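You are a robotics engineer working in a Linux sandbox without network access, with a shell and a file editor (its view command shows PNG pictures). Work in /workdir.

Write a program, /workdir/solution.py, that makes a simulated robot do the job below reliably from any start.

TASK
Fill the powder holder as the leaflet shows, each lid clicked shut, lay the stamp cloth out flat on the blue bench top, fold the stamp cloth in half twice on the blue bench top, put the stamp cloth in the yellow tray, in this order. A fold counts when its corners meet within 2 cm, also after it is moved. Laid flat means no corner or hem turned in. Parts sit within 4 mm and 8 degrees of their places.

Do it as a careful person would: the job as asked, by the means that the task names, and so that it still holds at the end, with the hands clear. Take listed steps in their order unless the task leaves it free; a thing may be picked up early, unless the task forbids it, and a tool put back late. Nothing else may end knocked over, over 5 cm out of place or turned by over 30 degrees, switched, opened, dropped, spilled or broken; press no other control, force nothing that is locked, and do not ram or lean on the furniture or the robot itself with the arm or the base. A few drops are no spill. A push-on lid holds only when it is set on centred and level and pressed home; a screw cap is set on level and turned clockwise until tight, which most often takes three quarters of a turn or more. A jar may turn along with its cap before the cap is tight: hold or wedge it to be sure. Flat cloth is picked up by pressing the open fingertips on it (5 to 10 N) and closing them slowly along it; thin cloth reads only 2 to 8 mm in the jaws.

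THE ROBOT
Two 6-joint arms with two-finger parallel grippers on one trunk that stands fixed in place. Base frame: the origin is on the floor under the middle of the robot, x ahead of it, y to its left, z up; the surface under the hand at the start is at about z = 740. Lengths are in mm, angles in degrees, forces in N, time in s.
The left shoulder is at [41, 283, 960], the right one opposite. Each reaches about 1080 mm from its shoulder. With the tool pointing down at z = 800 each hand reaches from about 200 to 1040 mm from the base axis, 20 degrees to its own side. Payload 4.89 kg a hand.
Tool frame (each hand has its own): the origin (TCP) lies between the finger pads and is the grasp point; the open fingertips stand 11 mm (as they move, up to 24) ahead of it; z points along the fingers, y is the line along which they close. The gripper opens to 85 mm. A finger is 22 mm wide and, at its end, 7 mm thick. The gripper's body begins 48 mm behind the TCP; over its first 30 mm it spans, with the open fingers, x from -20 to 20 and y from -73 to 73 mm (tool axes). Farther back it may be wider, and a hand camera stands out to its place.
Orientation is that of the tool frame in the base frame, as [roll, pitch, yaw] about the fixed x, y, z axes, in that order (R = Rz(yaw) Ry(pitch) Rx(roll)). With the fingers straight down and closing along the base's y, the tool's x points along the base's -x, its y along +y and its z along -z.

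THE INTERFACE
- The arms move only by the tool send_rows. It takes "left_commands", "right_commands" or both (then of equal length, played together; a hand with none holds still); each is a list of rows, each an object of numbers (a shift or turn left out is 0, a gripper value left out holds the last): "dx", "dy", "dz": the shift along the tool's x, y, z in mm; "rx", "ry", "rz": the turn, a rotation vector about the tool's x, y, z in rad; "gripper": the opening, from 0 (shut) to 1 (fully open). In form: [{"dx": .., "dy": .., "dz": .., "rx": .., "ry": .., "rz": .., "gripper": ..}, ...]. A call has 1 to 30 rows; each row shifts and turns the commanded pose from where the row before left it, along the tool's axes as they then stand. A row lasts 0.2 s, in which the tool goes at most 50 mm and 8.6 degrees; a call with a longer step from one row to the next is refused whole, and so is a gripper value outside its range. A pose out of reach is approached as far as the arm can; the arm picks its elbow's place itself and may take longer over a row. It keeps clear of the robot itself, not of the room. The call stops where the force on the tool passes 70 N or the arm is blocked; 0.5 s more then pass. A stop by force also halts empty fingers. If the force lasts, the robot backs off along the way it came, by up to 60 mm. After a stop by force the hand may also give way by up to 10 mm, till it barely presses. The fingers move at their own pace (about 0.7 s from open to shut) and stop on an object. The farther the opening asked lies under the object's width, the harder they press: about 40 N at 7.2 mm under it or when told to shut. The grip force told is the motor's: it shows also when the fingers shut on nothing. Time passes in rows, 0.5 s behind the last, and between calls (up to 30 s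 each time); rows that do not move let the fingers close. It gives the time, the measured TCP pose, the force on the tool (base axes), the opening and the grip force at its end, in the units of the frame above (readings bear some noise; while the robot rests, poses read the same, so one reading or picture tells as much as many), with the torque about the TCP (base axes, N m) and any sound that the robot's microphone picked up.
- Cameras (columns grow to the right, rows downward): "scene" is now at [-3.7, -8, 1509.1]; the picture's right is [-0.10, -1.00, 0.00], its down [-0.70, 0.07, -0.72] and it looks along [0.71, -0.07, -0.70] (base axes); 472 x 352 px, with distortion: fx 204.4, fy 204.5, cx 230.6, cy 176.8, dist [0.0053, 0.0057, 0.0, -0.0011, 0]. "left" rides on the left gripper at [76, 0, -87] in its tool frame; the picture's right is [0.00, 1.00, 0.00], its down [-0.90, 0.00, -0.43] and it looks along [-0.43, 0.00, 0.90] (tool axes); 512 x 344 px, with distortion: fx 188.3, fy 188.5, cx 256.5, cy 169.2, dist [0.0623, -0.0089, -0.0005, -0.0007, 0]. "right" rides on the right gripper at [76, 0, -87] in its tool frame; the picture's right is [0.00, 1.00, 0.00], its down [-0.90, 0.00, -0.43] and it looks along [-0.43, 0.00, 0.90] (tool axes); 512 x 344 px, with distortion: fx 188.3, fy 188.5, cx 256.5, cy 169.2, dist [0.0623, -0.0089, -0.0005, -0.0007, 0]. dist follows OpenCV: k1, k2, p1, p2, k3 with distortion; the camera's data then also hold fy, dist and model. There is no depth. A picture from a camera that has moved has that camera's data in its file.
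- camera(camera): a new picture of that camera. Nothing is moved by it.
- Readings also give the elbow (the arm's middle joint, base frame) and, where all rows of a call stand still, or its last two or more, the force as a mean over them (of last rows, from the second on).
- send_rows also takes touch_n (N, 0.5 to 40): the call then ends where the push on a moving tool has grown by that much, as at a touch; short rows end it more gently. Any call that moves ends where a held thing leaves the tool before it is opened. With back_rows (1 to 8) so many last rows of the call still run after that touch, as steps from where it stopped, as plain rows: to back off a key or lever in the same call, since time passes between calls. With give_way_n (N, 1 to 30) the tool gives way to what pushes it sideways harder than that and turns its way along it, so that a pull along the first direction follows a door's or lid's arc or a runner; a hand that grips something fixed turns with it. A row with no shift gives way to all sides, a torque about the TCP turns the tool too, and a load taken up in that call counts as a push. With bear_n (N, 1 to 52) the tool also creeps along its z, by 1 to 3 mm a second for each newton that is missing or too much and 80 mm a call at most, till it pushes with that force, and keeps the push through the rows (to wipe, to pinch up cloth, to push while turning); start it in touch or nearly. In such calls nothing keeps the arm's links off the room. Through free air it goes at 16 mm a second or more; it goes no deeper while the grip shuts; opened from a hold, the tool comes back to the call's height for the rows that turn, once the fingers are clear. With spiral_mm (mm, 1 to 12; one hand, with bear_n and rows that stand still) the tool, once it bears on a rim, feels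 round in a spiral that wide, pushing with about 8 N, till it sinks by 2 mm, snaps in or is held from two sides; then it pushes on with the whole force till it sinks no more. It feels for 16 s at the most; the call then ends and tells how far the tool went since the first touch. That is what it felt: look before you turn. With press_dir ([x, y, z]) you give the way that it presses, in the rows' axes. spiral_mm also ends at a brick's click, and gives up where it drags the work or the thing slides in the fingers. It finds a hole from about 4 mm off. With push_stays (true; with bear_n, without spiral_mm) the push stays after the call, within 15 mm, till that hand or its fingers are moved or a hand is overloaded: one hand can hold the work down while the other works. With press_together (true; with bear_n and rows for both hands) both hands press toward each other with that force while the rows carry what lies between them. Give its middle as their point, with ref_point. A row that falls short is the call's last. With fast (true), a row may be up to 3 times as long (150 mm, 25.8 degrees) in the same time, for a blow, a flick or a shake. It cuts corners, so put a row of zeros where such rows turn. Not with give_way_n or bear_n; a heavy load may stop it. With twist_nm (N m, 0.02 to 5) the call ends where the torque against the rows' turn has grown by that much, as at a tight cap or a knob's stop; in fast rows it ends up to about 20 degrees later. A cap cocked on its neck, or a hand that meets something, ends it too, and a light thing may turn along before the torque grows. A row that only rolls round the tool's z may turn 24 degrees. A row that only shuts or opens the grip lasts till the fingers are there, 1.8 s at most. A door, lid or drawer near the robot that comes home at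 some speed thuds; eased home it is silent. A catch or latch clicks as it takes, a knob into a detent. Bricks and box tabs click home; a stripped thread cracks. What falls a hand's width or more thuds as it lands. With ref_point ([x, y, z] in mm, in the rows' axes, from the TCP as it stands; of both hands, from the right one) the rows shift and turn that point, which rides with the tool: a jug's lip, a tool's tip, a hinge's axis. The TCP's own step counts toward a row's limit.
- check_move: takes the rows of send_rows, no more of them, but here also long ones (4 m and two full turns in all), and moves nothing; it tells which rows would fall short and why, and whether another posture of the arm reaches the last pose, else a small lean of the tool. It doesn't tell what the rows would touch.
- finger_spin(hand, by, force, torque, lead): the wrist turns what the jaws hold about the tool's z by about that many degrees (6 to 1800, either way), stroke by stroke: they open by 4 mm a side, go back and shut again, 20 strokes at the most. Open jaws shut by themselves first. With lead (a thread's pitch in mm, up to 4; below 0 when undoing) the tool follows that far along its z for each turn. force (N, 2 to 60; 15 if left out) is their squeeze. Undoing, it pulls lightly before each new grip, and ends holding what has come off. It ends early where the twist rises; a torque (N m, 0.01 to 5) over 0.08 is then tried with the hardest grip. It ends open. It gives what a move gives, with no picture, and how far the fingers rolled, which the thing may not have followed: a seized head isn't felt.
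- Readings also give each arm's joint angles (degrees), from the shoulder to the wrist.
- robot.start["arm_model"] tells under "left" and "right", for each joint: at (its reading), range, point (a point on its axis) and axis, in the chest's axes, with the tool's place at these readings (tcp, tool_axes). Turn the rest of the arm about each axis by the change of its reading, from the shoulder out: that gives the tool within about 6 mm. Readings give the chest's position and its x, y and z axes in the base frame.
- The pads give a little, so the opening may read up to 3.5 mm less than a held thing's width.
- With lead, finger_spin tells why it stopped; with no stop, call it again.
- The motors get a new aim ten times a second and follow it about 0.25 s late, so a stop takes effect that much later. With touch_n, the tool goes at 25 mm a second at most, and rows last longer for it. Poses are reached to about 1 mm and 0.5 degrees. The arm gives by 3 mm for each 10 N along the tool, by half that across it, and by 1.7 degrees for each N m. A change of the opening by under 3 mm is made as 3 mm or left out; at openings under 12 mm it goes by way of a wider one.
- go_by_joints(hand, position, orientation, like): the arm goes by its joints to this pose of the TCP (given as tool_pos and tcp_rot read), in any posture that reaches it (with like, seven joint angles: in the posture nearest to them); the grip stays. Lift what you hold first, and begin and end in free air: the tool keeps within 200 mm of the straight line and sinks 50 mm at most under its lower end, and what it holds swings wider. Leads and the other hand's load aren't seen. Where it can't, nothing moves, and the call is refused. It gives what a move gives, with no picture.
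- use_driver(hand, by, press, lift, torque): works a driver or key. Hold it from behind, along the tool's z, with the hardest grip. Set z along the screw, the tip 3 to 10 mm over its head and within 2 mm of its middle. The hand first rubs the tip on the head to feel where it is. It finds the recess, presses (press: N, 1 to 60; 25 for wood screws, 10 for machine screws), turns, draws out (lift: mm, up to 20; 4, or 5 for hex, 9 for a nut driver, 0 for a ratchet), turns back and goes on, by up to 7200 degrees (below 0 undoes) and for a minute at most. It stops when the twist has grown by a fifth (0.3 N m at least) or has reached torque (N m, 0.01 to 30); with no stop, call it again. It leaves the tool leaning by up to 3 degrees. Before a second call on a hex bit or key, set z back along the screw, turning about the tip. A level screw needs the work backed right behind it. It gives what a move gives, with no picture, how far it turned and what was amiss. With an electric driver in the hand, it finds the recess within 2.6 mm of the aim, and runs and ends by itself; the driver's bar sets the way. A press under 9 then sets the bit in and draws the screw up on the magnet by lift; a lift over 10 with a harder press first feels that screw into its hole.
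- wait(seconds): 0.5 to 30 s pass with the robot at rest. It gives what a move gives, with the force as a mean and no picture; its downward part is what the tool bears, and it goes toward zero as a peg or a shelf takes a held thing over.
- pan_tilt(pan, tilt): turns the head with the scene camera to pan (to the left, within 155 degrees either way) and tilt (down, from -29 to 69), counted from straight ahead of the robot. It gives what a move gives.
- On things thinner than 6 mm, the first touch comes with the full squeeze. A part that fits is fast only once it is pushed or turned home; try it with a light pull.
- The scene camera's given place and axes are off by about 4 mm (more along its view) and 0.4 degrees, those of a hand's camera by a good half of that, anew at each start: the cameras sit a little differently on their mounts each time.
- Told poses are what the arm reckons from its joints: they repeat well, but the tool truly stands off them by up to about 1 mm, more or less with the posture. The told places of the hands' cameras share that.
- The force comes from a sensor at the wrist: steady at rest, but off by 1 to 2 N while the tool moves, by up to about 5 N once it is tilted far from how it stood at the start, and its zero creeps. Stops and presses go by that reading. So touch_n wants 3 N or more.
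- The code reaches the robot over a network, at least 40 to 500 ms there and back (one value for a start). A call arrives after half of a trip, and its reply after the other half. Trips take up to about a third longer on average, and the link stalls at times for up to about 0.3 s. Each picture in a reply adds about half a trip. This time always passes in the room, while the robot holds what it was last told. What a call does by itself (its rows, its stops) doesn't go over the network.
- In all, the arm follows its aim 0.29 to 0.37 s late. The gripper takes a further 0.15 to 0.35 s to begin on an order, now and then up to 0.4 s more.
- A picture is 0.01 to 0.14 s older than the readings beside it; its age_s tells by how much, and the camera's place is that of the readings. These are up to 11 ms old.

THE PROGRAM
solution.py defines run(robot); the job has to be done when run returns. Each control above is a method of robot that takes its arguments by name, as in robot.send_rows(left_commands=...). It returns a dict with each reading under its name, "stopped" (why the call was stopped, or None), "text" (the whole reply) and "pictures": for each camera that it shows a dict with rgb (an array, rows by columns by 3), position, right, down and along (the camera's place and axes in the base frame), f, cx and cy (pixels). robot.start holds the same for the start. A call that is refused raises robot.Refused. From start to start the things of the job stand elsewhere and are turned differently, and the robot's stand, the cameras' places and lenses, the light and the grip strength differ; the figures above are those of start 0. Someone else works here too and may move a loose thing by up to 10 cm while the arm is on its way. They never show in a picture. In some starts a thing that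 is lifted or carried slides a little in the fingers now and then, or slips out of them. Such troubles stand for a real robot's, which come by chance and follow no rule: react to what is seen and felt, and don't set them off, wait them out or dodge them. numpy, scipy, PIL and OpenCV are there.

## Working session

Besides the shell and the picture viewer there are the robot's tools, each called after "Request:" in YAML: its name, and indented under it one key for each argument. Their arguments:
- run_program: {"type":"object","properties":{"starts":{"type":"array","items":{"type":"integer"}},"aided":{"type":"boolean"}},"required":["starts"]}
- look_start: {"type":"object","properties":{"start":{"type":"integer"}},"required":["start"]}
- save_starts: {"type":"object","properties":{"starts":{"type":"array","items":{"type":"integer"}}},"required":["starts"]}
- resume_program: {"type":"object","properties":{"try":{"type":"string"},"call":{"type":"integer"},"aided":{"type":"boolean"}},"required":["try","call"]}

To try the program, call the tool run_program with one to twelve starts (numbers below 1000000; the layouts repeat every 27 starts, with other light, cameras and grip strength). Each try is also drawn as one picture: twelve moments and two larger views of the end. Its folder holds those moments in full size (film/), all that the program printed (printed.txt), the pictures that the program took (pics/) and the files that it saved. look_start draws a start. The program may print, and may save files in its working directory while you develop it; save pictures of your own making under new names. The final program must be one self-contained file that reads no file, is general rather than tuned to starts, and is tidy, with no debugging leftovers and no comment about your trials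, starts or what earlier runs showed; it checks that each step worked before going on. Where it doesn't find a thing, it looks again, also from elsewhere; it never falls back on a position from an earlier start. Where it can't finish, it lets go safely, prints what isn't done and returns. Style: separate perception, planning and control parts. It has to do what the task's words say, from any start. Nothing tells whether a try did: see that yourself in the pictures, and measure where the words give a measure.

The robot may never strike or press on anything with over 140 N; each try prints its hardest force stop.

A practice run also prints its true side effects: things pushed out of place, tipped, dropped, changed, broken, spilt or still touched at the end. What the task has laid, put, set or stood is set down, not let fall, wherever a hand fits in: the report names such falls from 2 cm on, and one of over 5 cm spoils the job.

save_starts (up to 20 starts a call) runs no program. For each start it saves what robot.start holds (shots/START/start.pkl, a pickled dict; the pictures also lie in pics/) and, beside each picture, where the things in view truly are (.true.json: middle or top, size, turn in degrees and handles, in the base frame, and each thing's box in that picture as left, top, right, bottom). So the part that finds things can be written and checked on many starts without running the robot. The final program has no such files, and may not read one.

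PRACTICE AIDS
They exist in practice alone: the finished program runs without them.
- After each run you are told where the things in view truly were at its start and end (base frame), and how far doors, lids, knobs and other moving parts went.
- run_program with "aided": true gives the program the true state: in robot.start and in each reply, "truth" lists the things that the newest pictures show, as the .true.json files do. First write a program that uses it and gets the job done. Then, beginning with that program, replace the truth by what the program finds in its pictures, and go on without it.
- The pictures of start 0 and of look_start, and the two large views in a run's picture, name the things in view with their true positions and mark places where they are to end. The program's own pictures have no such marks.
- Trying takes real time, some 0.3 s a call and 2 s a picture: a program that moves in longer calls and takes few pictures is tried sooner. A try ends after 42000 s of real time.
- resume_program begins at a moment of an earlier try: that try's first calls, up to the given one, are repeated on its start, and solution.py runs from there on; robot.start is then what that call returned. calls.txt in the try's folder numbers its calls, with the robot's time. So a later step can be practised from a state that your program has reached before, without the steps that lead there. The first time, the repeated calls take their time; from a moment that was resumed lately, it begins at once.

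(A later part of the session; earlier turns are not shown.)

```bash
cd /workdir; cat src/c2_cloth_sight.py src/d3_cloth_plan.py
```

```text
# ======================================================================================
# Perception: the cloth.
# ======================================================================================

CLOTH_SIZE = np.array([297.0, 244.0])


class Cloth:
    """The cloth's outline on the bench, and the four-sided figure that fits it best.

    The figure's corners and the outline's tips go counter-clockwise, a long side first.
    """

    def __init__(self, outline, whole):
        self.outline, self.whole = outline, whole
        moments = cv2.moments(outline)
        self.centre = np.array([moments['m10'], moments['m01']]) / moments['m00']
        self.spread = moments['m00'] / CLOTH_SIZE.prod()
        _, size, turn = cv2.minAreaRect(outline)
        self.size = np.sort(size)[::-1]
        self.turn = turn if size[0] > size[1] else turn + 90
        self.ends = [int(np.argmax(outline @ heading(self.turn + a))) for a in (225, 315, 45, 135)]
        self.tips = outline[self.ends].astype(float)
        lines = [self._side(self.ends[k], self.ends[(k + 1) % 4]) for k in range(4)]
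        crossings = np.array([np.cross(lines[k - 1], lines[k]) for k in range(4)])
        self.corners = crossings[:, :2] / np.where(np.abs(crossings[:, 2:]) > 1e-6, crossings[:, 2:], 1e-6)
        self.sides = np.linalg.norm(np.roll(self.corners, -1, 0) - self.corners, axis=1)
        self.gaps = np.linalg.norm(self.corners - self.tips, axis=1)

    @classmethod
    def seen_in(cls, view, near, z):
        """The largest patch of the cloth's colour round that place, or None."""
        low = np.asarray(near[:2]) - 330
        points = at_height(plan_grid(low, low + 660, 1.0), z)
        clear = view.sample(view.clear, points)
        patch = cv2.GaussianBlur(view.sample(view.likeness('purple', 0.18), points) * clear, (0, 0), 1) > 0.5
        patch = cv2.morphologyEx(np.uint8(patch), cv2.MORPH_OPEN, np.ones((3, 3)))
        contours, _ = cv2.findContours(patch, cv2.RETR_EXTERNAL, cv2.CHAIN_APPROX_NONE)
        contour = max(contours, key=cv2.contourArea, default=None)
        if contour is None or cv2.contourArea(contour) < 4000:
            return None
        cells = contour[:, 0, ::-1]
        whole = cv2.erode(clear, np.ones((9, 9)), borderValue=0)[tuple(cells.T)].min() > 0.5
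        outline = np.float32(ndimage.gaussian_filter1d(cells + low, 1.5, axis=0, mode='wrap'))
        return cls(outline if cv2.contourArea(outline, True) > 0 else outline[::-1].copy(), whole)

    def _side(self, first, last):
        """The line, as [a, b, c] of ax + by + c = 0, along the outline between two of its points."""
        count = max((last - first) % len(self.outline), 8)
        points = self.outline[(first + np.arange(count // 12, count - count // 12)) % len(self.outline)]
        vx, vy, x, y = cv2.fitLine(points, cv2.DIST_HUBER, 1.0, 0.01, 0.01).ravel()
        return np.array([-vy, vx, vy * x - vx * y], float)

    def side(self, k):
        return self.corners[[k % 4, (k + 1) % 4]]

    def side_facing(self, way, among=range(4)):
        """The number of the figure's side that faces that way most nearly."""
        return max(among, key=lambda k: -left_of(unit(np.diff(self.side(k), axis=0)[0])) @ way)

    def is_flat(self):
        return self.spread > 0.965 and self.gaps.max() < 11 and (self.sides > np.tile(CLOTH_SIZE, 2) - 7.5).all()

    def is_folded(self, times):
        """Whether it is as small a rectangle as a cloth that is neatly halved once or twice."""
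        for shares in ((0.5, 1), (1, 0.5)) if times == 1 else ((0.5, 0.5),):
            size = np.tile(np.sort(CLOTH_SIZE * shares)[::-1], 2)
            excess = self.sides - size
            if (excess < np.where(size > 200, 11, 8.5)).all() and excess.min() > -13 and self.gaps.max() < 14:
                return True
        return False

    def hanging_side(self, depths, layered):
        """The ends, left first, of the side that droops over the front edge as if it lay flat, and of the far side."""
        side = self.side_facing([-1, 0])
        near, far = self.side(side), self.side(side + 2)[::-1]
        if not layered:
            return far + (near - far) * (depths / np.linalg.norm(near - far, axis=1)).clip(1, 1.1)[:, None], far
        way, middle = unit((far - near).sum(0)), far.mean(0)
        return [ends - np.outer((ends - middle) @ way + depth, way) for ends, depth in ((near, depths.mean()), (far, 0))]

    def overhang(self, front):
        """The left and right ends of the part that stands out over the bench's edge, or None."""
        beyond = self.outline[self.outline[:, 0] < front - 4]
        return beyond[[np.argmax(beyond @ [-1, side]) for side in (1, -1)]] if len(beyond) > 60 else None

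    def wedge(self, index, reach):
        """The outline's angle at one of its points, and the way into the cloth from there."""
        ring = np.roll(self.outline, -index, 0) - self.outline[index]
        beyond = np.linalg.norm(ring, axis=1) > reach
        ahead, behind = bearing(ring[beyond.argmax()]), bearing(ring[::-1][beyond[::-1].argmax()])
        angle = (behind - ahead) % 360
        return angle, heading(ahead + angle / 2)

    def points(self):
        """Where the outline is pointed like a corner: (index, how unlike a corner) for each such place."""
        indices = np.arange(0, len(self.outline), 2)
        angles = np.array([[self.wedge(i, reach)[0] for reach in (14, 30)] for i in indices])
        mean = angles.mean(1)
        best = (mean == ndimage.minimum_filter1d(mean, 25, mode='wrap')) & (mean < 145)
        return list(zip(indices[best], np.maximum(angles[best] - [100, 95], 0).mean(1)))

    def hems(self):
        """Stretches of the outline that look like a whole hem, as (flaw, first index, last index)."""
        found = []
        for (first, first_flaw), (second, second_flaw) in itertools.permutations(self.points(), 2):
            stretch = np.roll(self.outline - self.outline[first], -first, 0)[:(second - first) % len(self.outline) + 1]
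            wave = np.abs(stretch @ left_of(unit(stretch[-1]))).max()
            short = CLOTH_SIZE - np.linalg.norm(stretch[-1])
            miss = np.maximum(short - 4, -2 * (short + 6)).clip(0).min()
            if wave < 38 and miss < 30:
                found.append((0.5 * (first_flaw + second_flaw) + 0.5 * wave + miss, first, second))
        return found


# ======================================================================================
# Planning: the cloth.
# ======================================================================================

# `closings` are the bearings along which the fingers close; `length` is how far the cloth will hang down from them.
Pinch = collections.namedtuple('Pinch', 'cost hands points closings swerves length')
FAR, LEFT, NEAR, RIGHT = range(4)
# The way of a hem that is folded over, in shares of its length: low, so that it never pulls on what lies.
FOLD_WAY = np.array([[0, 0.05], [0.04, 0.1], [0.12, 0.18], [0.22, 0.27], [0.32, 0.34], [0.42, 0.38], [0.52, 0.37],
                     [0.62, 0.32], [0.72, 0.25], [0.82, 0.17], [0.91, 0.09], [0.97, 0.035], [1, 0]])


def plan_line(world, blocks):
    """The y at which there is most room to lay the cloth out."""
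    lines = CLOTH_LINE + np.arange(-90, 130, 10)
    area = plan_grid((world.front, -165), (world.front + CLOTH_SIZE[0] + 20, 166), 15.0).reshape(-1, 2)
    room = [min(block.gap(area + [0, line]).min() for block in blocks) for line in lines]
    return lines[np.argmax(np.minimum(room, 15) - 0.15 * np.abs(lines - CLOTH_LINE))]


def length_from(ends):
    """How far the cloth extends from the hem between these ends."""
    return CLOTH_SIZE[int(np.linalg.norm(ends[1] - ends[0]) > CLOTH_SIZE.mean())]


def quarter(degrees):
    """Which of FAR, LEFT, NEAR and RIGHT lies that way."""
    return round(degrees / 90) % 4


def best_hem(cloth, doubts):
    """The likeliest whole hem, given how doubtful each quarter is, as (quarter, first, last); or None."""
    rated = []
    for flaw, first, last in cloth.hems():
        facing = quarter(bearing(cloth.outline[last] - cloth.outline[first]) - 90)
        rated.append((flaw + doubts[facing], facing, first, last))
    return min(rated)[1:] if rated and min(rated)[0] < 24 else None


def walls_of(tray):
    return [Block(tray.at(side * (tray.half - 3)), tray.top, np.where(side, 3, tray.half), tray.turn)
            for side in np.array([[1, 0], [0, 1], [-1, 0], [0, -1]])]


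def hem_pinches(cloth, first, last, opening):
    """Pinches at a hem's ends. They close across it, as closing along it would have to stretch it."""
    ends = cloth.outline[[first, last]]
    angles = np.clip([cloth.wedge(index, 55)[0] for index in (first, last)], 60, 92)
    sides = bearing(ends[1] - ends[0]) + np.array([angles[0], 180 - angles[1]])
    points = ends + heading(sides) * (opening / 2 + 10) + heading(sides + [-90, 90]) * 13
    return [Pinch(cost, HANDS, points[::way], sides[::way], (0, 15, -15), length_from(ends) - opening - 8)
            for cost, way in ((0, -1), (40, 1))]


def heap_pinches(cloth, doubts, opening):
    """Pinches at pairs of a crumpled cloth's points that may be the ends of a hem."""
    pinches = []
    for (first, first_flaw), (second, second_flaw) in itertools.permutations(cloth.points(), 2):
        ends = cloth.outline[[first, second]]
        across = (cloth.outline - ends[0]) @ left_of(unit(ends[1] - ends[0]))
        inward = np.array([cloth.wedge(index, 32)[1] for index in (first, second)])
        if 120 < np.linalg.norm(ends[1] - ends[0]) < 310:
            cost = 0.6 * (first_flaw + second_flaw + min(across.max(), -across.min()))
            cost += doubts[quarter(bearing(ends.mean(0) - cloth.centre))]
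            pinches.append(Pinch(cost, HANDS, ends + inward * (opening / 2 + 2), bearing(inward) + 90,
                                 (0, 20, -20, 40, -40, 65, -65, 90), CLOTH_SIZE[1] - 20))
    return sorted(pinches, key=lambda pinch: pinch.cost)[:16]


def corner_pinches(cloth, way, opening):
    """Pinches for one hand at the cloth's points, those that lie farthest that way first."""
    indices = [index for index, _ in cloth.points()] or cloth.ends
    return [Pinch((cloth.centre - cloth.outline[index]) @ way, [hand], [cloth.outline[index] + inward * (opening / 2 + 6)],
                  [bearing(inward) + 90], (0, 20, -20, 45, -45, 90), CLOTH_SIZE[0])
            for index in indices for inward in cloth.wedge(index, 32)[1:] for hand in HANDS]


def lift_of(pinch):
    """How far the hands turn when they lift the pinch, and how far apart they then are."""
    if len(pinch.hands) == 1:
        return 0.0, 150.0
    across = pinch.points[0] - pinch.points[1]
    return wrap(90 - bearing(across)), np.clip(np.linalg.norm(across) - 10, 150, 260)


def pinch_poses(hand, point, closings, turn, opening, blocks):
    """Poses with the fingertips on the bench at that point, from which the hand can turn that far, with costs."""
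    number, flip, lean = (a.ravel() for a in np.meshgrid(range(len(closings)), (-90, 90), (0, 10, -10, 20, -20, 30, -30)))
    lowest = np.stack([11.0 * np.sign(lean), 0 * lean, np.full(lean.shape, tip_ahead(opening))], -1)
    poses = unwound(hand, pose_with(lowest, at_height(point, BENCH_Z), closings[number] + flip, lean))
    stretch, roll = arm_posture(hand, shifted(poses, dz=75))[:2]
    good = within_reach(hand, poses, 3) & within_reach(hand, shifted(poses, dz=75), 3)
    good &= (clearance(hand, poses, opening + 6, blocks) > 2) & (np.abs(poses[:, 3] + turn + 15 * SIDE[hand]) < 150)
    costs = np.abs(lean) + 0.4 * np.abs(closings[number] - closings[0]) + 0.04 * np.abs(roll) + 0.2 * (stretch - 780).clip(0)
    order = [k for k in np.argsort(costs) if good[k]][:12]
    return poses[order], costs[order]


def plan_lift(pinches, opening, front, blocks):
    """The best of the pinches that the hands can make, and their poses; or None."""
    plans = []
    for pinch in pinches:
        turn, span = lift_of(pinch)
        poses, costs = zip(*(pinch_poses(hand, point, closing + np.array(pinch.swerves), turn, opening, blocks)
                             for hand, point, closing in zip(pinch.hands, pinch.points, pinch.closings)))
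        if not all(map(len, poses)) or abs(turn) > 120 or min(x for x, _ in pinch.points) < front + 6:
            continue
        total = costs[0]
        if len(poses) == 2:
            pairs = poses[0][:, None], poses[1][None]
            lifted = (p * np.eye(6)[3] + [front, SIDE[hand] * span / 2, TRAVEL_Z, turn, 0, 0] for hand, p in zip(HANDS, pairs))
            apart = np.minimum(hands_apart(*pairs, opening=60) - 5, hands_apart(*lifted, opening=0))
            total = costs[0][:, None] + costs[1] + 0.5 * np.maximum(50 - apart, 0) + 1e4 * (apart < 12)
        best = np.unravel_index(total.argmin(), total.shape)
        plans.append((pinch.cost + 0.3 * total[best] + 0.25 * abs(turn), pinch,
                      {hand: options[k] for hand, options, k in zip(pinch.hands, poses, best)}))
    best = min(plans, key=lambda plan: plan[0], default=[np.inf])
    return best[1:] if best[0] < 1e3 else None


def plan_tow(ends, goal, blocks):
    """The hands' first and last poses for drawing a hem square to `goal` by its ends; None if they cannot."""
    turn, span = wrap(-90 - bearing(ends[1] - ends[0])), np.linalg.norm(ends[1] - ends[0])
    places = np.array([[46, span / 2 - 28], [46, 28 - span / 2]])
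    starts, goals = ({hand: np.array([*place, BENCH_Z + tip_ahead(0), yaw, 0, 0]) for hand, place in zip(HANDS, pair)}
                     for pair, yaw in ((ends.mean(0) + turned(places, -turn), -turn), (goal + places, 0)))
    free = all(within_reach(hand, shifted(starts[hand], dz=75))
               and clearance(hand, traced([starts[hand], goals[hand]]), 0, blocks).min() > 4 for hand in HANDS)
    return (starts, goals) if free else None


def swing(starts, ends, count=8):
    """Paths on which both hands turn about the point between them, drawn back as far as their reach demands."""
    shares = np.linspace(0, 1, count + 1)[1:, None]
    paths = {hand: starts[hand] + (unwound(hand, ends[hand]) - starts[hand]) * shares for hand in HANDS}
    middle = (paths['left'] + paths['right'])[:, :2] / 2
    first, last = ((poses['left'] - poses['right'])[:2] / 2 for poses in (starts, ends))
    half = turned(first, wrap(bearing(last) - bearing(first)) * shares[:, 0])
    half *= 1 + (np.linalg.norm(last) / np.linalg.norm(first) - 1) * shares
    backs = np.arange(0, 120, 5)[:, None, None] * np.eye(6)[0]
    paths = {hand: np.hstack([middle + SIDE[hand] * half, paths[hand][:, 2:]]) - backs for hand in HANDS}
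    least = np.all([within_reach(hand, paths[hand]) for hand in HANDS], 0).argmax(0)
    return {hand: paths[hand][least, np.arange(count)] for hand in HANDS}


def wiped(hand, pose, opening):
    """Where fingers that have opened on the cloth go to draw out the pleat that they leave."""
    way = unit(axes_of(pose)[:2, 1])
    return shifted(pose, *(way * np.sign(way @ [1, SIDE[hand]]) * opening / 2 + [2, 6 * SIDE[hand]]))


def plan_shove(press, end, turn, opening, blocks):
    """A hand and its two poses for sliding the cloth by a point that it presses on; None if there are none."""
    plans = []
    for hand, offset, lean in itertools.product(HANDS, (0, 45, -45, 90, -90), (0, 15, -15, 30, -30)):
        yaws = offset - 15 * SIDE[hand] + np.array([-turn, turn]) / 2
        poses = pose_with([11.0 * np.sign(lean), 0, tip_ahead(opening)], at_height([press, end], BENCH_Z), yaws, lean)
        path = traced([shifted(poses[0], dz=75), *poses, shifted(poses[1], dz=80)])
        if within_reach(hand, path, 3).all() and clearance(hand, path, opening, blocks).min() > 4:
            plans.append((arm_posture(hand, path)[0].max() + abs(offset) + 10 * abs(lean), hand, poses))
    return min(plans, key=lambda plan: plan[0])[1:] if plans else None


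def first_reachable(hands, options, poses_of, spare=8.0):
    """The first option whose poses, given by poses_of(hand, option), these hands can all reach."""
    return next((option for option in options if all(within_reach(hand, poses_of(hand, option), spare).all()
                                                     for hand in hands)), options[-1])


def arc(start, end, height, angles):
    """Points of half an ellipse that rises from start and comes down at end."""
    angles = np.radians(angles)[:, None]
    return start + (end - start) * (1 - np.cos(angles)) / 2 + UP * height * np.sin(angles)
```

```bash
cd /workdir; cat src/h_main.py src/e_body.py; diff <(sed -n '/def stow/,/def advance/p' dev/g_cloth_018.py.txt) <(sed -n '/def stow/,/def advance/p' src/g_cloth.py); cat dev/fo.sh; cat dev/cl.sh; ls runs/019_start629
```

```text
# ======================================================================================
# The job.
# ======================================================================================

class Job:
    """Takes the steps in their order, and looks over the bench anew whenever one of them goes wrong."""

    def __init__(self, robot):
        self.body, self.world = Body(robot), World()
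        self.missing = THINGS
        self.cloth_steps = ['lay the cloth flat', 'fold it', 'fold it again', 'put it in the tray']

    def find(self, needed):
        """Makes sure that it is known where these things are."""
        if set(needed) & set(self.missing):
            self.body.clear_hands()
            self.missing = survey(self.body, self.world, needed)
        absent = [name for name in needed if name in self.missing]
        if absent:
            raise Trouble(f'the {absent[0]} is not to be found')

    def persist(self, step, needed, tries):
        """Repeats a step that needs these things until it tells that its work is done; tells whether it was."""
        for _ in range(tries):
            try:
                self.find(needed)
                if step():
                    return True
            except Trouble as trouble:
                print(f'Looking again, as {trouble}.')
                self.missing = THINGS
        return False

    def parts_left(self):
        return [part for part in PARTS if part not in self.world.placed or part in self.world.unshut]

    def fill_holder(self):
        """Fills the holder and slides it out of the cloth's way; tells whether it is full."""
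        world, work = self.world, HolderWork(self.body, self.world)
        self.persist(lambda: True, THINGS, 2)
        self.persist(lambda: work.slide(filling_cost(world), 0.7), ['holder'], 8)
        for part in PARTS * 2:
            if [left for left in self.parts_left() if left.hole == part.hole][:1] == [part]:
                self.persist(lambda: work.advance(part), ['holder', part.name], 7)
        if not self.parts_left():
            self.persist(lambda: work.slide(parking_cost(world), 0.2), ['holder'], 8)
        return not self.parts_left()

    def put_cloth_away(self):
        if self.persist(lambda: True, ['cloth', 'tray'], 3):
            work = ClothWork(self.body, self.world)
            done = self.persist(work.advance, ['cloth'], 90)
            del self.cloth_steps[:4 if done else 0 if work.folds is None else work.folds + 1]

    def finish(self):
        undone = [f'{"shut" if part in LIDS else "put in"} the {part.name}' for part in self.parts_left()] + self.cloth_steps
        print(f'Not done: {", ".join(undone)}.' if undone else 'The job is done.')
        with contextlib.suppress(Trouble):
            self.body.clear_hands()


def run(robot):
    job = Job(robot)
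    try:
        if job.fill_holder():
            job.put_cloth_away()
    finally:
        job.finish()


# ======================================================================================
# Control: the arms.
# ======================================================================================

def other(hand):
    return HANDS[hand == 'left']


class Trouble(Exception):
    """A step that did not go as planned."""


class Body:
    """Moves the hands along poses of the base frame, and takes their pictures."""

    def __init__(self, robot):
        self.robot = robot
        self.state = robot.start
        self.cast = dict.fromkeys(HANDS)
        self.mount = {}
        self.heard = ''

    def pose(self, hand):
        axes = Rotation.from_euler('xyz', self.state[hand + '_tcp_rot'], degrees=True).as_matrix()
        return unwound(hand, pose_from(self.state[hand + '_tool_pos'], axes))

    def width(self, hand):
        return self.state[hand + '_width']

    def force(self, hand):
        return np.array(self.state[hand + '_contact_force'])

    def look(self, hand):
        view = View(self.robot.camera(camera=hand)['pictures'][hand], self.cast[hand], self.mount.get(hand))
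        self.cast[hand] = view.cast
        return view

    def send(self, rows, **options):
        """Plays rows for one or both hands; tells whether they ran to their end."""
        for k in range(0, len(next(iter(rows.values()))), 30):
            try:
                self.state = self.robot.send_rows(**{h + '_commands': r[k:k + 30] for h, r in rows.items()}, **options)
            except self.robot.Refused as refusal:
                raise Trouble('the robot refused a move') from refusal
            self.heard += str(self.state.get('heard') or '')
            if self.state['stopped'] or 'out of reach' in self.state['text']:
                return False
        return True

    def go(self, paths, grip=None, step=45.0, swing=8.0, **options):
        """Takes each hand through its poses, the hands keeping time; tells whether they arrived."""
        tracks = {h: np.vstack([self.pose(h), unwound(h, np.atleast_2d(p))]) for h, p in paths.items()}
        legs = [np.diff(track, axis=0) for track in tracks.values()]
        lengths = [np.maximum(np.linalg.norm(leg[:, :3], axis=1) / step, np.linalg.norm(leg[:, 3:], axis=1) / swing)
                   for leg in legs]
        counts = np.ceil(np.max(lengths, 0)).astype(int).clip(1)
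        rows = {}
        for hand, track in tracks.items():
            poses = np.vstack([track[0]] + [np.linspace(a, b, n + 1)[1:] for a, b, n in zip(track, track[1:], counts)])
            axes = axes_of(poses)
            shifts = np.einsum('nji,nj->ni', axes[:-1], np.diff(poses[:, :3], axis=0))
            turns = Rotation.from_matrix(axes[:-1].transpose(0, 2, 1) @ axes[1:]).as_rotvec()
            rows[hand] = [dict(zip(('dx', 'dy', 'dz', 'rx', 'ry', 'rz'), row))
                          for row in np.hstack([shifts, turns]).tolist()]
            if grip is not None:
                rows[hand][0]['gripper'] = grip / OPEN
        if swing > 8.5 or step > 49:
            options['fast'] = True
        return self.send(rows, **options)

    def grip(self, hands, *openings, before=0, **options):
        """Sets the fingers to the openings in turn, after `before` rows at rest."""
        rows = [{'dz': 0.0}] * before + [{'gripper': opening / OPEN} for opening in openings] + [{'dz': 0.0}]
        return self.send({hand: rows for hand in hands}, **options)

    def bear_down(self, hand, force, **options):
        """Presses straight down with that force, from a touch."""
        down = axes_of(self.pose(hand)).T @ -UP
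        return self.send({hand: [{'dz': 0.0}] * 8}, bear_n=force, press_dir=down.tolist(), **options)

    def travel(self, goals, blocks, grip=None, height=TRAVEL_Z, load=()):
        """Takes the hands to their goals, together where there is room for that, else in turn."""
        routes = {hand: route(hand, self.pose(hand), goal, max(self.width(hand), grip or 0), blocks, height, load)
                  for hand, goal in goals.items()}
        if any(poses is None for poses in routes.values()):
            raise Trouble('there is no free way for the hand')
        for stages in ([HANDS], [HANDS[:1], HANDS[1:]], [HANDS[1:], HANDS[:1]]):
            now = {hand: self.pose(hand) for hand in HANDS}
            least = min(15, hands_apart(*now.values()) - 1)
            for stage in stages:
                ways = {h: traced(routes[h]) if h in stage and h in routes else now[h][None] for h in HANDS}
                if hands_apart(*ways.values(), opening=60).min() < least:
                    break
                now = {hand: ways[hand][-1] for hand in HANDS}
            else:
                for paths in ({h: routes[h][1:] for h in stage if h in routes} for stage in stages):
                    if paths and not self.go(paths, grip, *((36, 8) if load else (60, 18))):
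                        raise Trouble('the hand was stopped on its way')
                return
        raise Trouble("the hands are in each other's way")

    def parked(self, hand):
        """A pose out of the other hand's way."""
        return np.array([*PARKED[hand], np.clip(self.pose(hand)[3], -120, 120), 0, 0])

    def go_alone(self, hand, goal, blocks, grip=None, height=TRAVEL_Z):
        """Takes one hand to its goal and the other out of its way."""
        self.travel({hand: goal, other(hand): self.parked(other(hand))}, blocks, grip, height)

    def clear_hands(self):
        """Sets down whatever the hands hold, lets go of it and lifts them off the bench."""
        for hand in HANDS:
            pose, width = self.pose(hand), self.width(hand)
            if self.state[hand + '_grip_force'] > 10 and width > 1:
                self.go({hand: shifted(pose, dz=min(BENCH_Z + 24 - pose[2], -1))}, touch_n=4)
                self.grip([hand], min(width + 16, OPEN))
            pose = self.pose(hand)
            if pose[2] < SIGHT_Z - 5:
                self.go({hand: [drawn_in(hand, shifted(pose, dz=z)) for z in (15, SIGHT_Z + 10 - pose[2])]})
1,2c1,2
<     def stow(self, cloth, side):
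<         """Takes the folded cloth by a side at which its hems lie, and lays it in the tray."""
---
>     def stow(self, cloth):
>         """Takes the folded cloth by its hems, near its corners, and lays it in the tray."""
5,6c5,6
<         near, far = self.offer(cloth, side)
<         tips, pitch = self.take({hand: near[:, 1].mean()})
---
>         near, far = self.offer(cloth, cloth.side_facing(heading(self.open_sides[0])))
>         tips, pitch = self.take({hand: near[0, 1] - 42 if heading(self.open_sides[1])[1] > 0 else near[1, 1] + 42})
9,12c9,10
<         angles = np.array([15, 30, 50, 70, 90])
<         points = arc(tip, tip + [1.8 * length, 0, 0], 0.95 * length, angles)
<         lifted = [tip_pose(point, pitch * (1 - angle / 90), FACE_YAW[hand]) for point, angle in zip(points, angles)]
<         body.go({hand: lifted + [shifted(lifted[-1], dz=50)]}, step=18)
---
>         body.go({hand: [tip_pose(tip + length * np.array([x, 0, z]), pitch * (1 - x), FACE_YAW[hand])
>                         for x, z in ((0.05, 0.2), (0.35, 0.55), (0.8, 1.0), (1, 1.5))]}, step=18)
14,17c12
<         ahead = at_height(heading(turn), 0)
<         end = at_height(tray.centre - turned((near + far).mean(0) / 2 - tip[:2], turn), BENCH_Z + 15)
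<         angles = np.array([90, 80, 65, 50, 35, 20, 10, 0])
<         points = [end + ahead * length + UP * (length + 35), *arc(end, end + 2 * ahead * length, length - 8, angles)]
---
>         end = at_height(tray.centre - turned((near + far).mean(0) / 2 - tip[:2] - [6, 0], turn), BENCH_Z + 14)
20,21c15,18
<             pitches = np.interp([90, *angles], [0, 90], [20, first_pitch])
<             return np.array([tip_pose(point, pitch, FACE_YAW[hand], turn=turn) for point, pitch in zip(points, pitches)])
---
>             reach = length - 2 - 0.4 * first_pitch
>             steps = ((reach, length + 60, first_pitch), (reach, length, first_pitch), (0, 0, 20))
>             return np.array([tip_pose(end + at_height(heading(turn) * x, z), angle, FACE_YAW[hand], turn=turn)
>                              for x, z, angle in steps])
25c22
<             body.go({hand: poses[1:]}, step=14)
---
>             body.go({hand: traced(poses, 4)[1:]}, step=12)
27c24
<         self.near = tray.centre
---
>         self.near, self.open_sides = tray.centre, [way + turn for way in self.open_sides]
#!/bin/bash
# only the fold and stow part of logs
r=$1; shift; for s in "$@"; do W=${W:-150} dev/cl.sh $r $s | awk '/^==/{print;next} /^(FOLD|STOW)/{on=1; print; next} on&&/^  (pinch|trail)|^LAY|^BRING/{on=0; print "  REDO"; next} on&&!/shove/{print} !on&&/^L/{n++} END{print n, "other looks"}'; done
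#!/bin/bash
# cloth part of logs: dev/cl.sh RUN START...
r=$1; shift; for s in "$@"; do echo == $s; sed -n '/CLOTH line/,$p' /workdir/runs/${r}_start$s/log.txt | grep -v -E '^  File|^    [a-z~^ ]|Traceback|^END|^$|^survey|^CLOTH|Runtime' | sed -E 's/ e -?[0-9.]+$//; s/ p[0-9]+ t/ t/; s/\.0\b//g; s/, /,/g; s/ open / o/; s/ top / h/' | cut -c1-${W:-200}; done
calls.txt
film
film.png
log.txt
pic_001.pkl
pic_002.pkl
pic_003.pkl
pic_004.pkl
pic_005.pkl
pic_006.pkl
pic_007.pkl
pic_008.pkl
pic_009.pkl
pic_010.pkl
pic_011.pkl
pic_012.pkl
pic_013.pkl
pic_014.pkl
pic_015.pkl
pic_016.pkl
pic_017.pkl
pic_018.pkl
pic_019.pkl
pic_020.pkl
pic_021.pkl
pic_022.pkl
pic_023.pkl
pic_024.pkl
pic_025.pkl
pic_026.pkl
pic_027.pkl
pic_028.pkl
pic_029.pkl
pic_030.pkl
pic_031.pkl
pic_032.pkl
pic_033.pkl
pic_034.pkl
pic_035.pkl
pic_036.pkl
pic_037.pkl
pic_038.pkl
pic_039.pkl
pic_040.pkl
pic_041.pkl
pic_042.pkl
pic_043.pkl
pic_044.pkl
pic_045.pkl
pic_046.pkl
pic_047.pkl
pic_048.pkl
pic_049.pkl
pic_050.pkl
pic_051.pkl
pic_052.pkl
pic_053.pkl
pic_054.pkl
pic_055.pkl
pic_056.pkl
pic_057.pkl
pic_058.pkl
pic_059.pkl
pic_060.pkl
pic_061.pkl
pic_062.pkl
pics
printed.txt
solution.py
top_00.png
top_01.png
top_02.png
top_03.png
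top_04.png
top_05.png
top_06.png
top_07.png
top_08.png
top_09.png
top_10.png
top_11.png
top_12.png
```

```bash
cd /workdir; cat dev/trace2.py dev/dbg.py dev/devtail.py | head -200; ls runs | tail -30
```

```text
# ---- cloth tracing
def seen_(self, c):
    b = self.body; name = f'{N[0]:02d}'; N[0] += 1
    snap(b, b.view, name, c.centre); t = truth(b).get('stamp cloth'); s = ''
    if t:
        q = np.array(t['own_corners']); d = lambda i, j: int(np.linalg.norm(q[i] - q[j]))
        s = f"{(q - [TRUE['blue bench top']['top'][0] - 269, 0, 740]).astype(int).tolist()} open {t['lies_open']} top {t['top_z'] - 740:.0f} d {[d(0,1), d(1,2), d(2,3), d(3,0), d(0,2), d(1,3)]} e {self.world.front - TRUE['blue bench top']['top'][0] + 269:.1f}"
    log(f"L{name} p{len(PICS)} t{b.state['clock']:.0f} {c.spread:.3f} {c.sides.round().astype(int).tolist()} g{c.gaps.max():.0f} | {s}".replace(', ', ','))
hook(ClothWork, 'look', seen_)
hook(ClothWork, '__init__', lambda s, r, *a: log('CLOTH line', s.line, 'mounts', list(s.body.mount)))
W_ = lambda s: [s.body.width(h) for h in HANDS]
hook(ClothWork, 'take', lambda s, r, *a: log('  take', r[1], [s.body.width(h) for h in r[0]], [round(s.body.force(h)[2]) for h in r[0]]))
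hook(ClothWork, 'shove', lambda s, r, c, p, g, t=0: log('  shove', np.round(np.array(g) - p), round(t)))
hook(ClothWork, 'tow', lambda s, r, c, e: r or log('  tow refused'))
hook(ClothWork, 'let_go', lambda *a: 0, lambda s, hs: NOW.get('step') in ('fold', 'stow') and log('  end', *[(tip_ahead(0) * axes_of(s.body.pose(h))[:, 2] + s.body.pose(h)[:3] - [s.world.front, 0, 740]).round().astype(int).tolist() + [round(-s.body.pose(h)[5] * SIDE[h] * -1), s.body.width(h)] for h in hs]))
hook(ClothWork, 'trail', lambda s, r, y, sp, l: log('  trail', NOW.get('w'), W_(s) if np.ptp([NOW['w'], W_(s)], axis=0).max() > 1 else ''), lambda s, *a: NOW.update(w=W_(s)))
_plan_lift = plan_lift
def plan_lift(*a):
    r = _plan_lift(*a); log('  pinch', r and ({3: 'hem', 6: 'corner', 8: 'heap'}[len(r[0].swerves)], (np.round(r[0].points) - [round(a[2]), 0]).tolist(), [r[1][h][3:5].round().tolist() for h in r[1]])); return r
for n_ in ('fold', 'stow', 'lay_by_hem', 'bring_near'): hook(ClothWork, n_, lambda *a: 0, lambda *a, n_=n_: (log(n_.upper()), NOW.update(step=n_)))
_adv = ClothWork.advance
def adv(self):
    NOW.setdefault('t0', self.body.state['clock'])
    if self.body.state['clock'] - NOW['t0'] > LIMIT: raise RuntimeError('time limit')
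    r = _adv(self)
    if r: log('DONE')
    return r
ClothWork.advance = adv
LIMIT = 600
_route = route
def route(hand, start, goal, opening, blocks, height, load=()):
    r = _route(hand, start, goal, opening, blocks, height, load)
    if r is None:
        g = unwound(hand, goal)
        log('NOROUTE', hand, np.array(start), g, 'h', height, 'reach', within_reach(hand, start, -3), within_reach(hand, g, -3), np.round(arm_posture(hand, start)[:2]), np.round(arm_posture(hand, g)[:2]), 'cl', clearance(hand, start, opening, blocks, load), clearance(hand, g, opening, blocks, load))
    return r

_run = run
def run(robot):
    try: _run(robot)
    except Exception:
        import traceback; log(traceback.format_exc())
    log('END real', time.time() - T0)
017_start600
017_start601
017_start602
017_start603
017_start604
017_start605
018_start606
018_start607
018_start608
018_start609
018_start610
018_start611
018_start612
018_start613
018_start614
018_start615
018_start616
018_start623
019_start617
019_start618
019_start619
019_start620
019_start621
019_start622
019_start624
019_start625
019_start626
019_start627
019_start628
019_start629
```

```bash
cd /workdir; W=170 dev/fo.sh 019 617 619 624 628 629 | grep -A2 -E '^==|^STOW' | grep -v '^--' | head -10; for s in 617 619 624 628 629; do W=170 dev/fo.sh 019 $s | awk '/^==/{print} /^STOW/{n=6} n>0{print; n--}'; done; cat tmp/mont.py; sed -n 1,60p dev/devlib.py
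```

```text
== 617
FOLD
L05 t710 0.994 [297,247,293,245] g9 | [[276,-99,1],[275,136,7],[-16,152,4],[-19,-93,10]] o0.99 h17 d [235,291,245,295,385,372]
STOW
L09 t785 0.259 [151,128,146,125] g5 | [[-18,63,-5],[-18,54,11],[-23,74,2],[-20,62,-5]] o0.27 h21 d [18,22,14,2,13,18]
  take 65 [3.9] [6]
STOW
L23 t1171 0.255 [149,124,148,123] g3 | [[-21,59,2],[-20,70,1],[-22,68,10],[-21,57,-4]] o0.26 h21 d [11,9,17,6,12,13]
  take 65 [3.9] [5]
== 619
== 617
STOW
L09 t785 0.259 [151,128,146,125] g5 | [[-18,63,-5],[-18,54,11],[-23,74,2],[-20,62,-5]] o0.27 h21 d [18,22,14,2,13,18]
  take 65 [3.9] [6]
  end [259,-414,17,21,3.9]
L10 t816 0.200 [154,106,143,93] g13 | [[237,-387,5],[241,-390,19],[231,-372,9],[231,-387,6]] o0.22 h35 d [14,22,15,6,16,16]
  REDO
STOW
L23 t1171 0.255 [149,124,148,123] g3 | [[-21,59,2],[-20,70,1],[-22,68,10],[-21,57,-4]] o0.26 h21 d [11,9,17,6,12,13]
  take 65 [3.9] [5]
  end [256,-412,15,20,3.9]
16 other looks
== 619
STOW
L09 t646 0.261 [149,127,151,125] g6 | [[-20,58,-3],[-19,62,10],[-16,73,0],[-22,55,0]] o0.28 h20 d [13,15,18,4,15,12]
L10 t659 0.261 [151,125,149,127] g5 | [[-26,58,-5],[-25,62,9],[-22,73,0],[-28,55,-1]] o0.26 h20 d [14,14,19,5,16,12]
  take 65 [4.4] [-1]
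  end [160,-347,15,21,4.4]
L11 t691 0.240 [146,123,142,120] g11 | [[129,-321,5],[136,-315,14],[137,-305,5],[127,-324,8]] o0.26 h26 d [12,13,21,4,17,14]
== 624
STOW
L08 t595 0.260 [151,126,151,123] g5 | [[-22,81,3],[-17,83,-2],[-25,69,-3],[-22,67,-4]] o0.26 h18 d [7,16,3,15,13,16]
  take 65 [4.6] [8]
  end [155,-407,16,21,4.6]
L09 t627 0.149 [126,98,133,74] g10 | [[139,-365,10],[143,-364,5],[130,-379,7],[131,-380,5]] o0.17 h49 d [6,19,2,17,16,20]
  REDO
STOW
L19 t895 0.258 [150,126,146,128] g4 | [[-25,68,12],[-15,54,8],[-26,57,-5],[-24,62,14]] o0.26 h16 d [17,17,19,6,20,13]
  take 65 [4.2] [7]
  end [142,-421,16,20,4.6]
L20 t925 0.256 [160,125,148,120] g12 | [[120,-377,16],[126,-393,14],[110,-389,8],[121,-383,20]] o0.27 h27 d [17,17,17,7,17,12]
  REDO
== 628
STOW
L09 t719 0.259 [148,126,151,126] g7 | [[-27,60,-3],[-17,66,2],[-18,73,-2],[-24,61,-1]] o0.27 h20 d [12,8,13,3,15,9]
  take 65 [4.5] [7]
  end [109,-401,19,20,4.5]
L10 t751 0.252 [147,120,161,123] g15 | [[65,-379,5],[82,-368,9],[75,-363,5],[71,-377,7]] o0.27 h30 d [20,9,14,6,18,14]
  REDO
== 629
STOW
L11 t657 0.258 [152,124,150,124] g4 | [[-22,70,5],[-18,67,-9],[-19,73,1],[-16,70,3]] o0.27 h19 d [14,11,4,6,5,12]
  take 65 [4.3] [4]
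  end [246,-382,15,20,4.3]
L12 t687 0.233 [142,114,154,118] g7 | [[235,-340,28],[232,-362,5],[234,-336,21],[235,-339,23]] o0.25 h35 d [31,30,3,5,8,29]
DONE
import sys, cv2, numpy as np
def mont(files, out, cols, scale=1.0, crop=None):
    ims=[]
    for f in files:
        im=cv2.imread(f)
        if crop: im=im[crop[1]:crop[3],crop[0]:crop[2]]
        im=cv2.resize(im,None,fx=scale,fy=scale,interpolation=cv2.INTER_CUBIC if scale>=1 else cv2.INTER_AREA)
        ims.append(im)
    h=max(i.shape[0] for i in ims); w=max(i.shape[1] for i in ims)
    rows=(len(ims)+cols-1)//cols
    M=np.zeros((rows*h,cols*w,3),np.uint8)
    for k,i in enumerate(ims):
        M[k//cols*h:k//cols*h+i.shape[0],k%cols*w:k%cols*w+i.shape[1]]=i
    cv2.imwrite(out,M)
if __name__=='__main__':
    mont(sys.argv[4:],sys.argv[1],int(sys.argv[2]),float(sys.argv[3]))


import time, os, pickle, re
T0 = time.time()
START = int((re.findall(r'start(\d+)', os.getcwd()) or [0])[-1])
def log(*a):
    with open('log.txt', 'a') as f: print(*[np.round(x, 1).tolist() if isinstance(x, (np.ndarray, float)) else x for x in a], file=f)
_send = Body.send
def send(self, rows, **o):
    ok = _send(self, rows, **o)
    if not ok: log('   !', round(self.state['clock'], 1), [l[:150] for l in self.state['text'].split('\n') if 'reach' in l or 'stop' in l])
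    return ok
Body.send = send
def truth(b): return {t['name']: t for t in b.state.get('truth', [])}
def rep(b, tag, hands=HANDS):
    log(f"{tag} t={b.state['clock']:.1f}/{time.time()-T0:.0f}", *[f"| {h[0]} {np.round(b.pose(h)).astype(int).tolist()} F={np.round(b.force(h),1).tolist()} w={b.width(h)}" for h in hands])
def cl(b, tag):
    t = truth(b).get('stamp cloth')
    if not t: log('  ', tag, 'no truth'); return None
    c = np.array(t['own_corners'])
    log('  ', tag, (c-[0,0,740]).astype(int).tolist(), 'open', t['lies_open'], 'top', t['top_z'], 'sides', np.round(np.linalg.norm(c-np.roll(c,-1,0),axis=1)).astype(int).tolist())
    return c
def snap(b, view, name, c, r=190):
    g = plan_grid((c[0]-r, c[1]-r), (c[0]+r, c[1]+r), 1.0)[::-1, ::-1]
    im = np.clip(view.sample(view.rgb, at_height(g, 742))*1.3, 0, 255).astype(np.uint8)
    t = truth(b).get('stamp cloth')
    for k, p in enumerate(t['own_corners'] if t else []):
        q = (int(c[1]+r-1-p[1]), int(c[0]+r-1-p[0])); cv2.circle(im, q, 2, (255,255,0), -1)
    cv2.putText(im, f'{START} {name}', (5,15), 0, .5, (255,255,255), 1)
    cv2.imwrite(f'top_{name}.png', im[..., ::-1])
```

```bash
cd /workdir; R=runs; python3 tmp/mont.py tmp/a.png 4 1.0 $R/019_start617/top_10.png $R/019_start617/top_24.png $R/019_start619/top_11.png $R/019_start624/top_09.png $R/019_start624/top_20.png $R/019_start628/top_10.png $R/019_start629/top_12.png $R/019_start629/top_11.png; for s in 606 607 608 609 610 611 612 613 614 615 616 623; do W=170 dev/fo.sh 018 $s | awk '/^==/{print} /^STOW/{n=5} n>0{print; n--}' | grep -v -E "^STOW|  take"; done
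```

```text
== 606
== 607
== 608
L09 t585 0.259 [149,126,148,125] g7 | [[-24,76,7],[-18,84,4],[-26,82,-3],[-22,86,-3]] o0.27 h25 d [10,10,5,14,11,8]
L10 t612 0.235 [139,126,134,122] g10 | [[68,-306,8],[73,-301,7],[54,-306,8],[64,-386,5]] o0.26 h24 d [7,19,80,80,14,85]
  REDO
== 609
== 610
L09 t583 0.257 [148,123,152,123] g4 | [[-22,74,-3],[-24,68,6],[-16,74,4],[-22,73,1]] o0.26 h18 d [11,10,6,4,9,7]
L10 t614 0.239 [148,116,143,119] g6 | [[75,-310,18],[84,-309,19],[83,-304,14],[76,-307,18]] o0.26 h27 d [9,7,8,3,10,8]
DONE
== 611
L14 t787 0.264 [147,126,152,127] g6 | [[-29,75,-6],[-22,61,8],[-16,68,2],[-18,76,0]] o0.26 h29 d [21,11,8,12,16,17]
L15 t818 0.258 [174,114,149,125] g17 | [[131,-276,18],[152,-289,25],[154,-286,14],[150,-278,5]] o0.27 h32 d [25,11,12,23,25,22]
  REDO
== 612
== 613
L11 t751 0.262 [150,126,149,124] g4 | [[-21,68,6],[-17,58,-8],[-19,64,0],[-14,68,1]] o0.26 h19 d [17,10,6,8,7,13]
L12 t782 0.241 [141,119,145,123] g10 | [[199,-429,18],[194,-445,17],[198,-430,11],[200,-427,13]] o0.26 h34 d [16,16,4,5,7,19]
DONE
== 614
== 615
L21 t900 0.264 [150,125,151,126] g6 | [[-22,59,5],[-26,54,-5],[-26,56,-2],[-22,60,0]] o0.26 h19 d [11,3,6,5,8,8]
20 other looks
== 616
== 623[ WARN:0@0.016] global loadsave.cpp:275 findDecoder imread_('runs/019_start617/top_24.png'): can't open/read file: check file path/integrity
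Traceback (most recent call last):
  File "/workdir/tmp/mont.py", line 16, in <module>
    mont(sys.argv[4:],sys.argv[1],int(sys.argv[2]),float(sys.argv[3]))
    ~~~~^^^^^^^^^^^^^^^^^^^^^^^^^^^^^^^^^^^^^^^^^^^^^^^^^^^^^^^^^^^^^^
  File "/workdir/tmp/mont.py", line 7, in mont
    im=cv2.resize(im,None,fx=scale,fy=scale,interpolation=cv2.INTER_CUBIC if scale>=1 else cv2.INTER_AREA)
cv2.error: OpenCV(4.12.0) /io/opencv/modules/imgproc/src/resize.cpp:4208: error: (-215:Assertion failed) !ssize.empty() in function 'resize'
```

View /workdir/tmp/a.png

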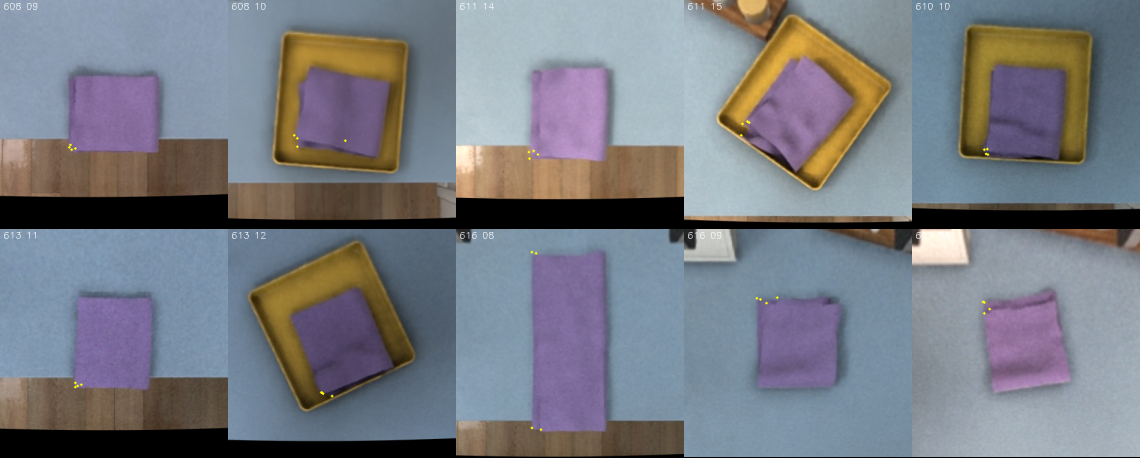

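```bash
cd /workdir; R=runs; ls $R/019_start617/top_2*; python3 tmp/mont.py tmp/a.png 4 1.0 $R/019_start617/top_10.png $R/019_start617/top_23.png $R/019_start619/top_11.png $R/019_start624/top_09.png $R/019_start624/top_20.png $R/019_start628/top_10.png $R/019_start629/top_12.png $R/019_start629/top_11.png;  for s in 618 620 621 622 625 626 627; do W=170 dev/fo.sh 019 $s | awk '/^==/{print} /^STOW/{n=6} n>0{print; n--}' | grep -v -E "^STOW|  take"; done
```

```text
runs/019_start617/top_20.png
runs/019_start617/top_21.png
runs/019_start617/top_22.png
runs/019_start617/top_23.png
== 618
L08 t596 0.261 [150,125,152,126] g3 | [[-26,84,2],[-21,86,0],[-26,81,-2],[-26,78,-7]] o0.26 h16 d [5,7,5,10,5,11]
  end [223,-333,16,20,4.1]
L09 t624 0.180 [126,112,122,107] g16 | [[189,-298,11],[191,-296,8],[184,-305,7],[184,-308,5]] o0.2 h39 d [4,11,3,12,9,14]
  REDO
== 620
L12 t725 0.261 [149,128,149,128] g7 | [[-16,86,7],[-21,77,15],[-25,82,3],[-19,85,7]] o0.27 h25 d [13,13,7,3,10,11]
  end [104,-317,17,21,5.1]
L13 t754 0.193 [121,114,142,109] g17 | [[81,-279,12],[78,-290,21],[73,-285,12],[76,-283,15]] o0.19 h49 d [14,11,4,7,10,9]
  REDO
== 621
== 622
L10 t562 0.260 [153,123,151,125] g5 | [[-22,80,4],[-21,82,3],[-22,72,2],[-19,71,0]] o0.27 h20 d [2,10,3,10,8,11]
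  end [166,-405,19,21,4]
L11 t593 0.123 [123,76,130,68] g7 | [[162,-363,29],[164,-359,27],[155,-368,27],[156,-368,22]] o0.14 h38 d [4,12,5,10,8,13]
  REDO
== 625
L08 t699 0.253 [147,125,146,126] g7 | [[-27,56,5],[-16,59,8],[-26,56,0],[-27,57,-2]] o0.26 h23 d [11,13,2,7,5,15]
  end [219,-496,19,21,5.7]
L09 t731 0.167 [137,98,126,89] g21 | [[198,-454,11],[204,-453,11],[189,-460,6],[186,-461,5]] o0.18 h43 d [6,17,3,15,11,20]
  REDO
== 626
L12 t746 0.262 [152,127,152,125] g10 | [[-15,83,3],[-7,68,6],[-25,73,-3],[-21,72,3]] o0.27 h17 d [17,20,7,12,15,14]
  end [203,-421,18,20,4.3]
L13 t778 0.174 [139,97,124,104] g17 | [[181,-384,5],[194,-393,12],[175,-401,5],[174,-394,13]] o0.18 h50 d [17,21,10,14,18,20]
  REDO
== 627
```

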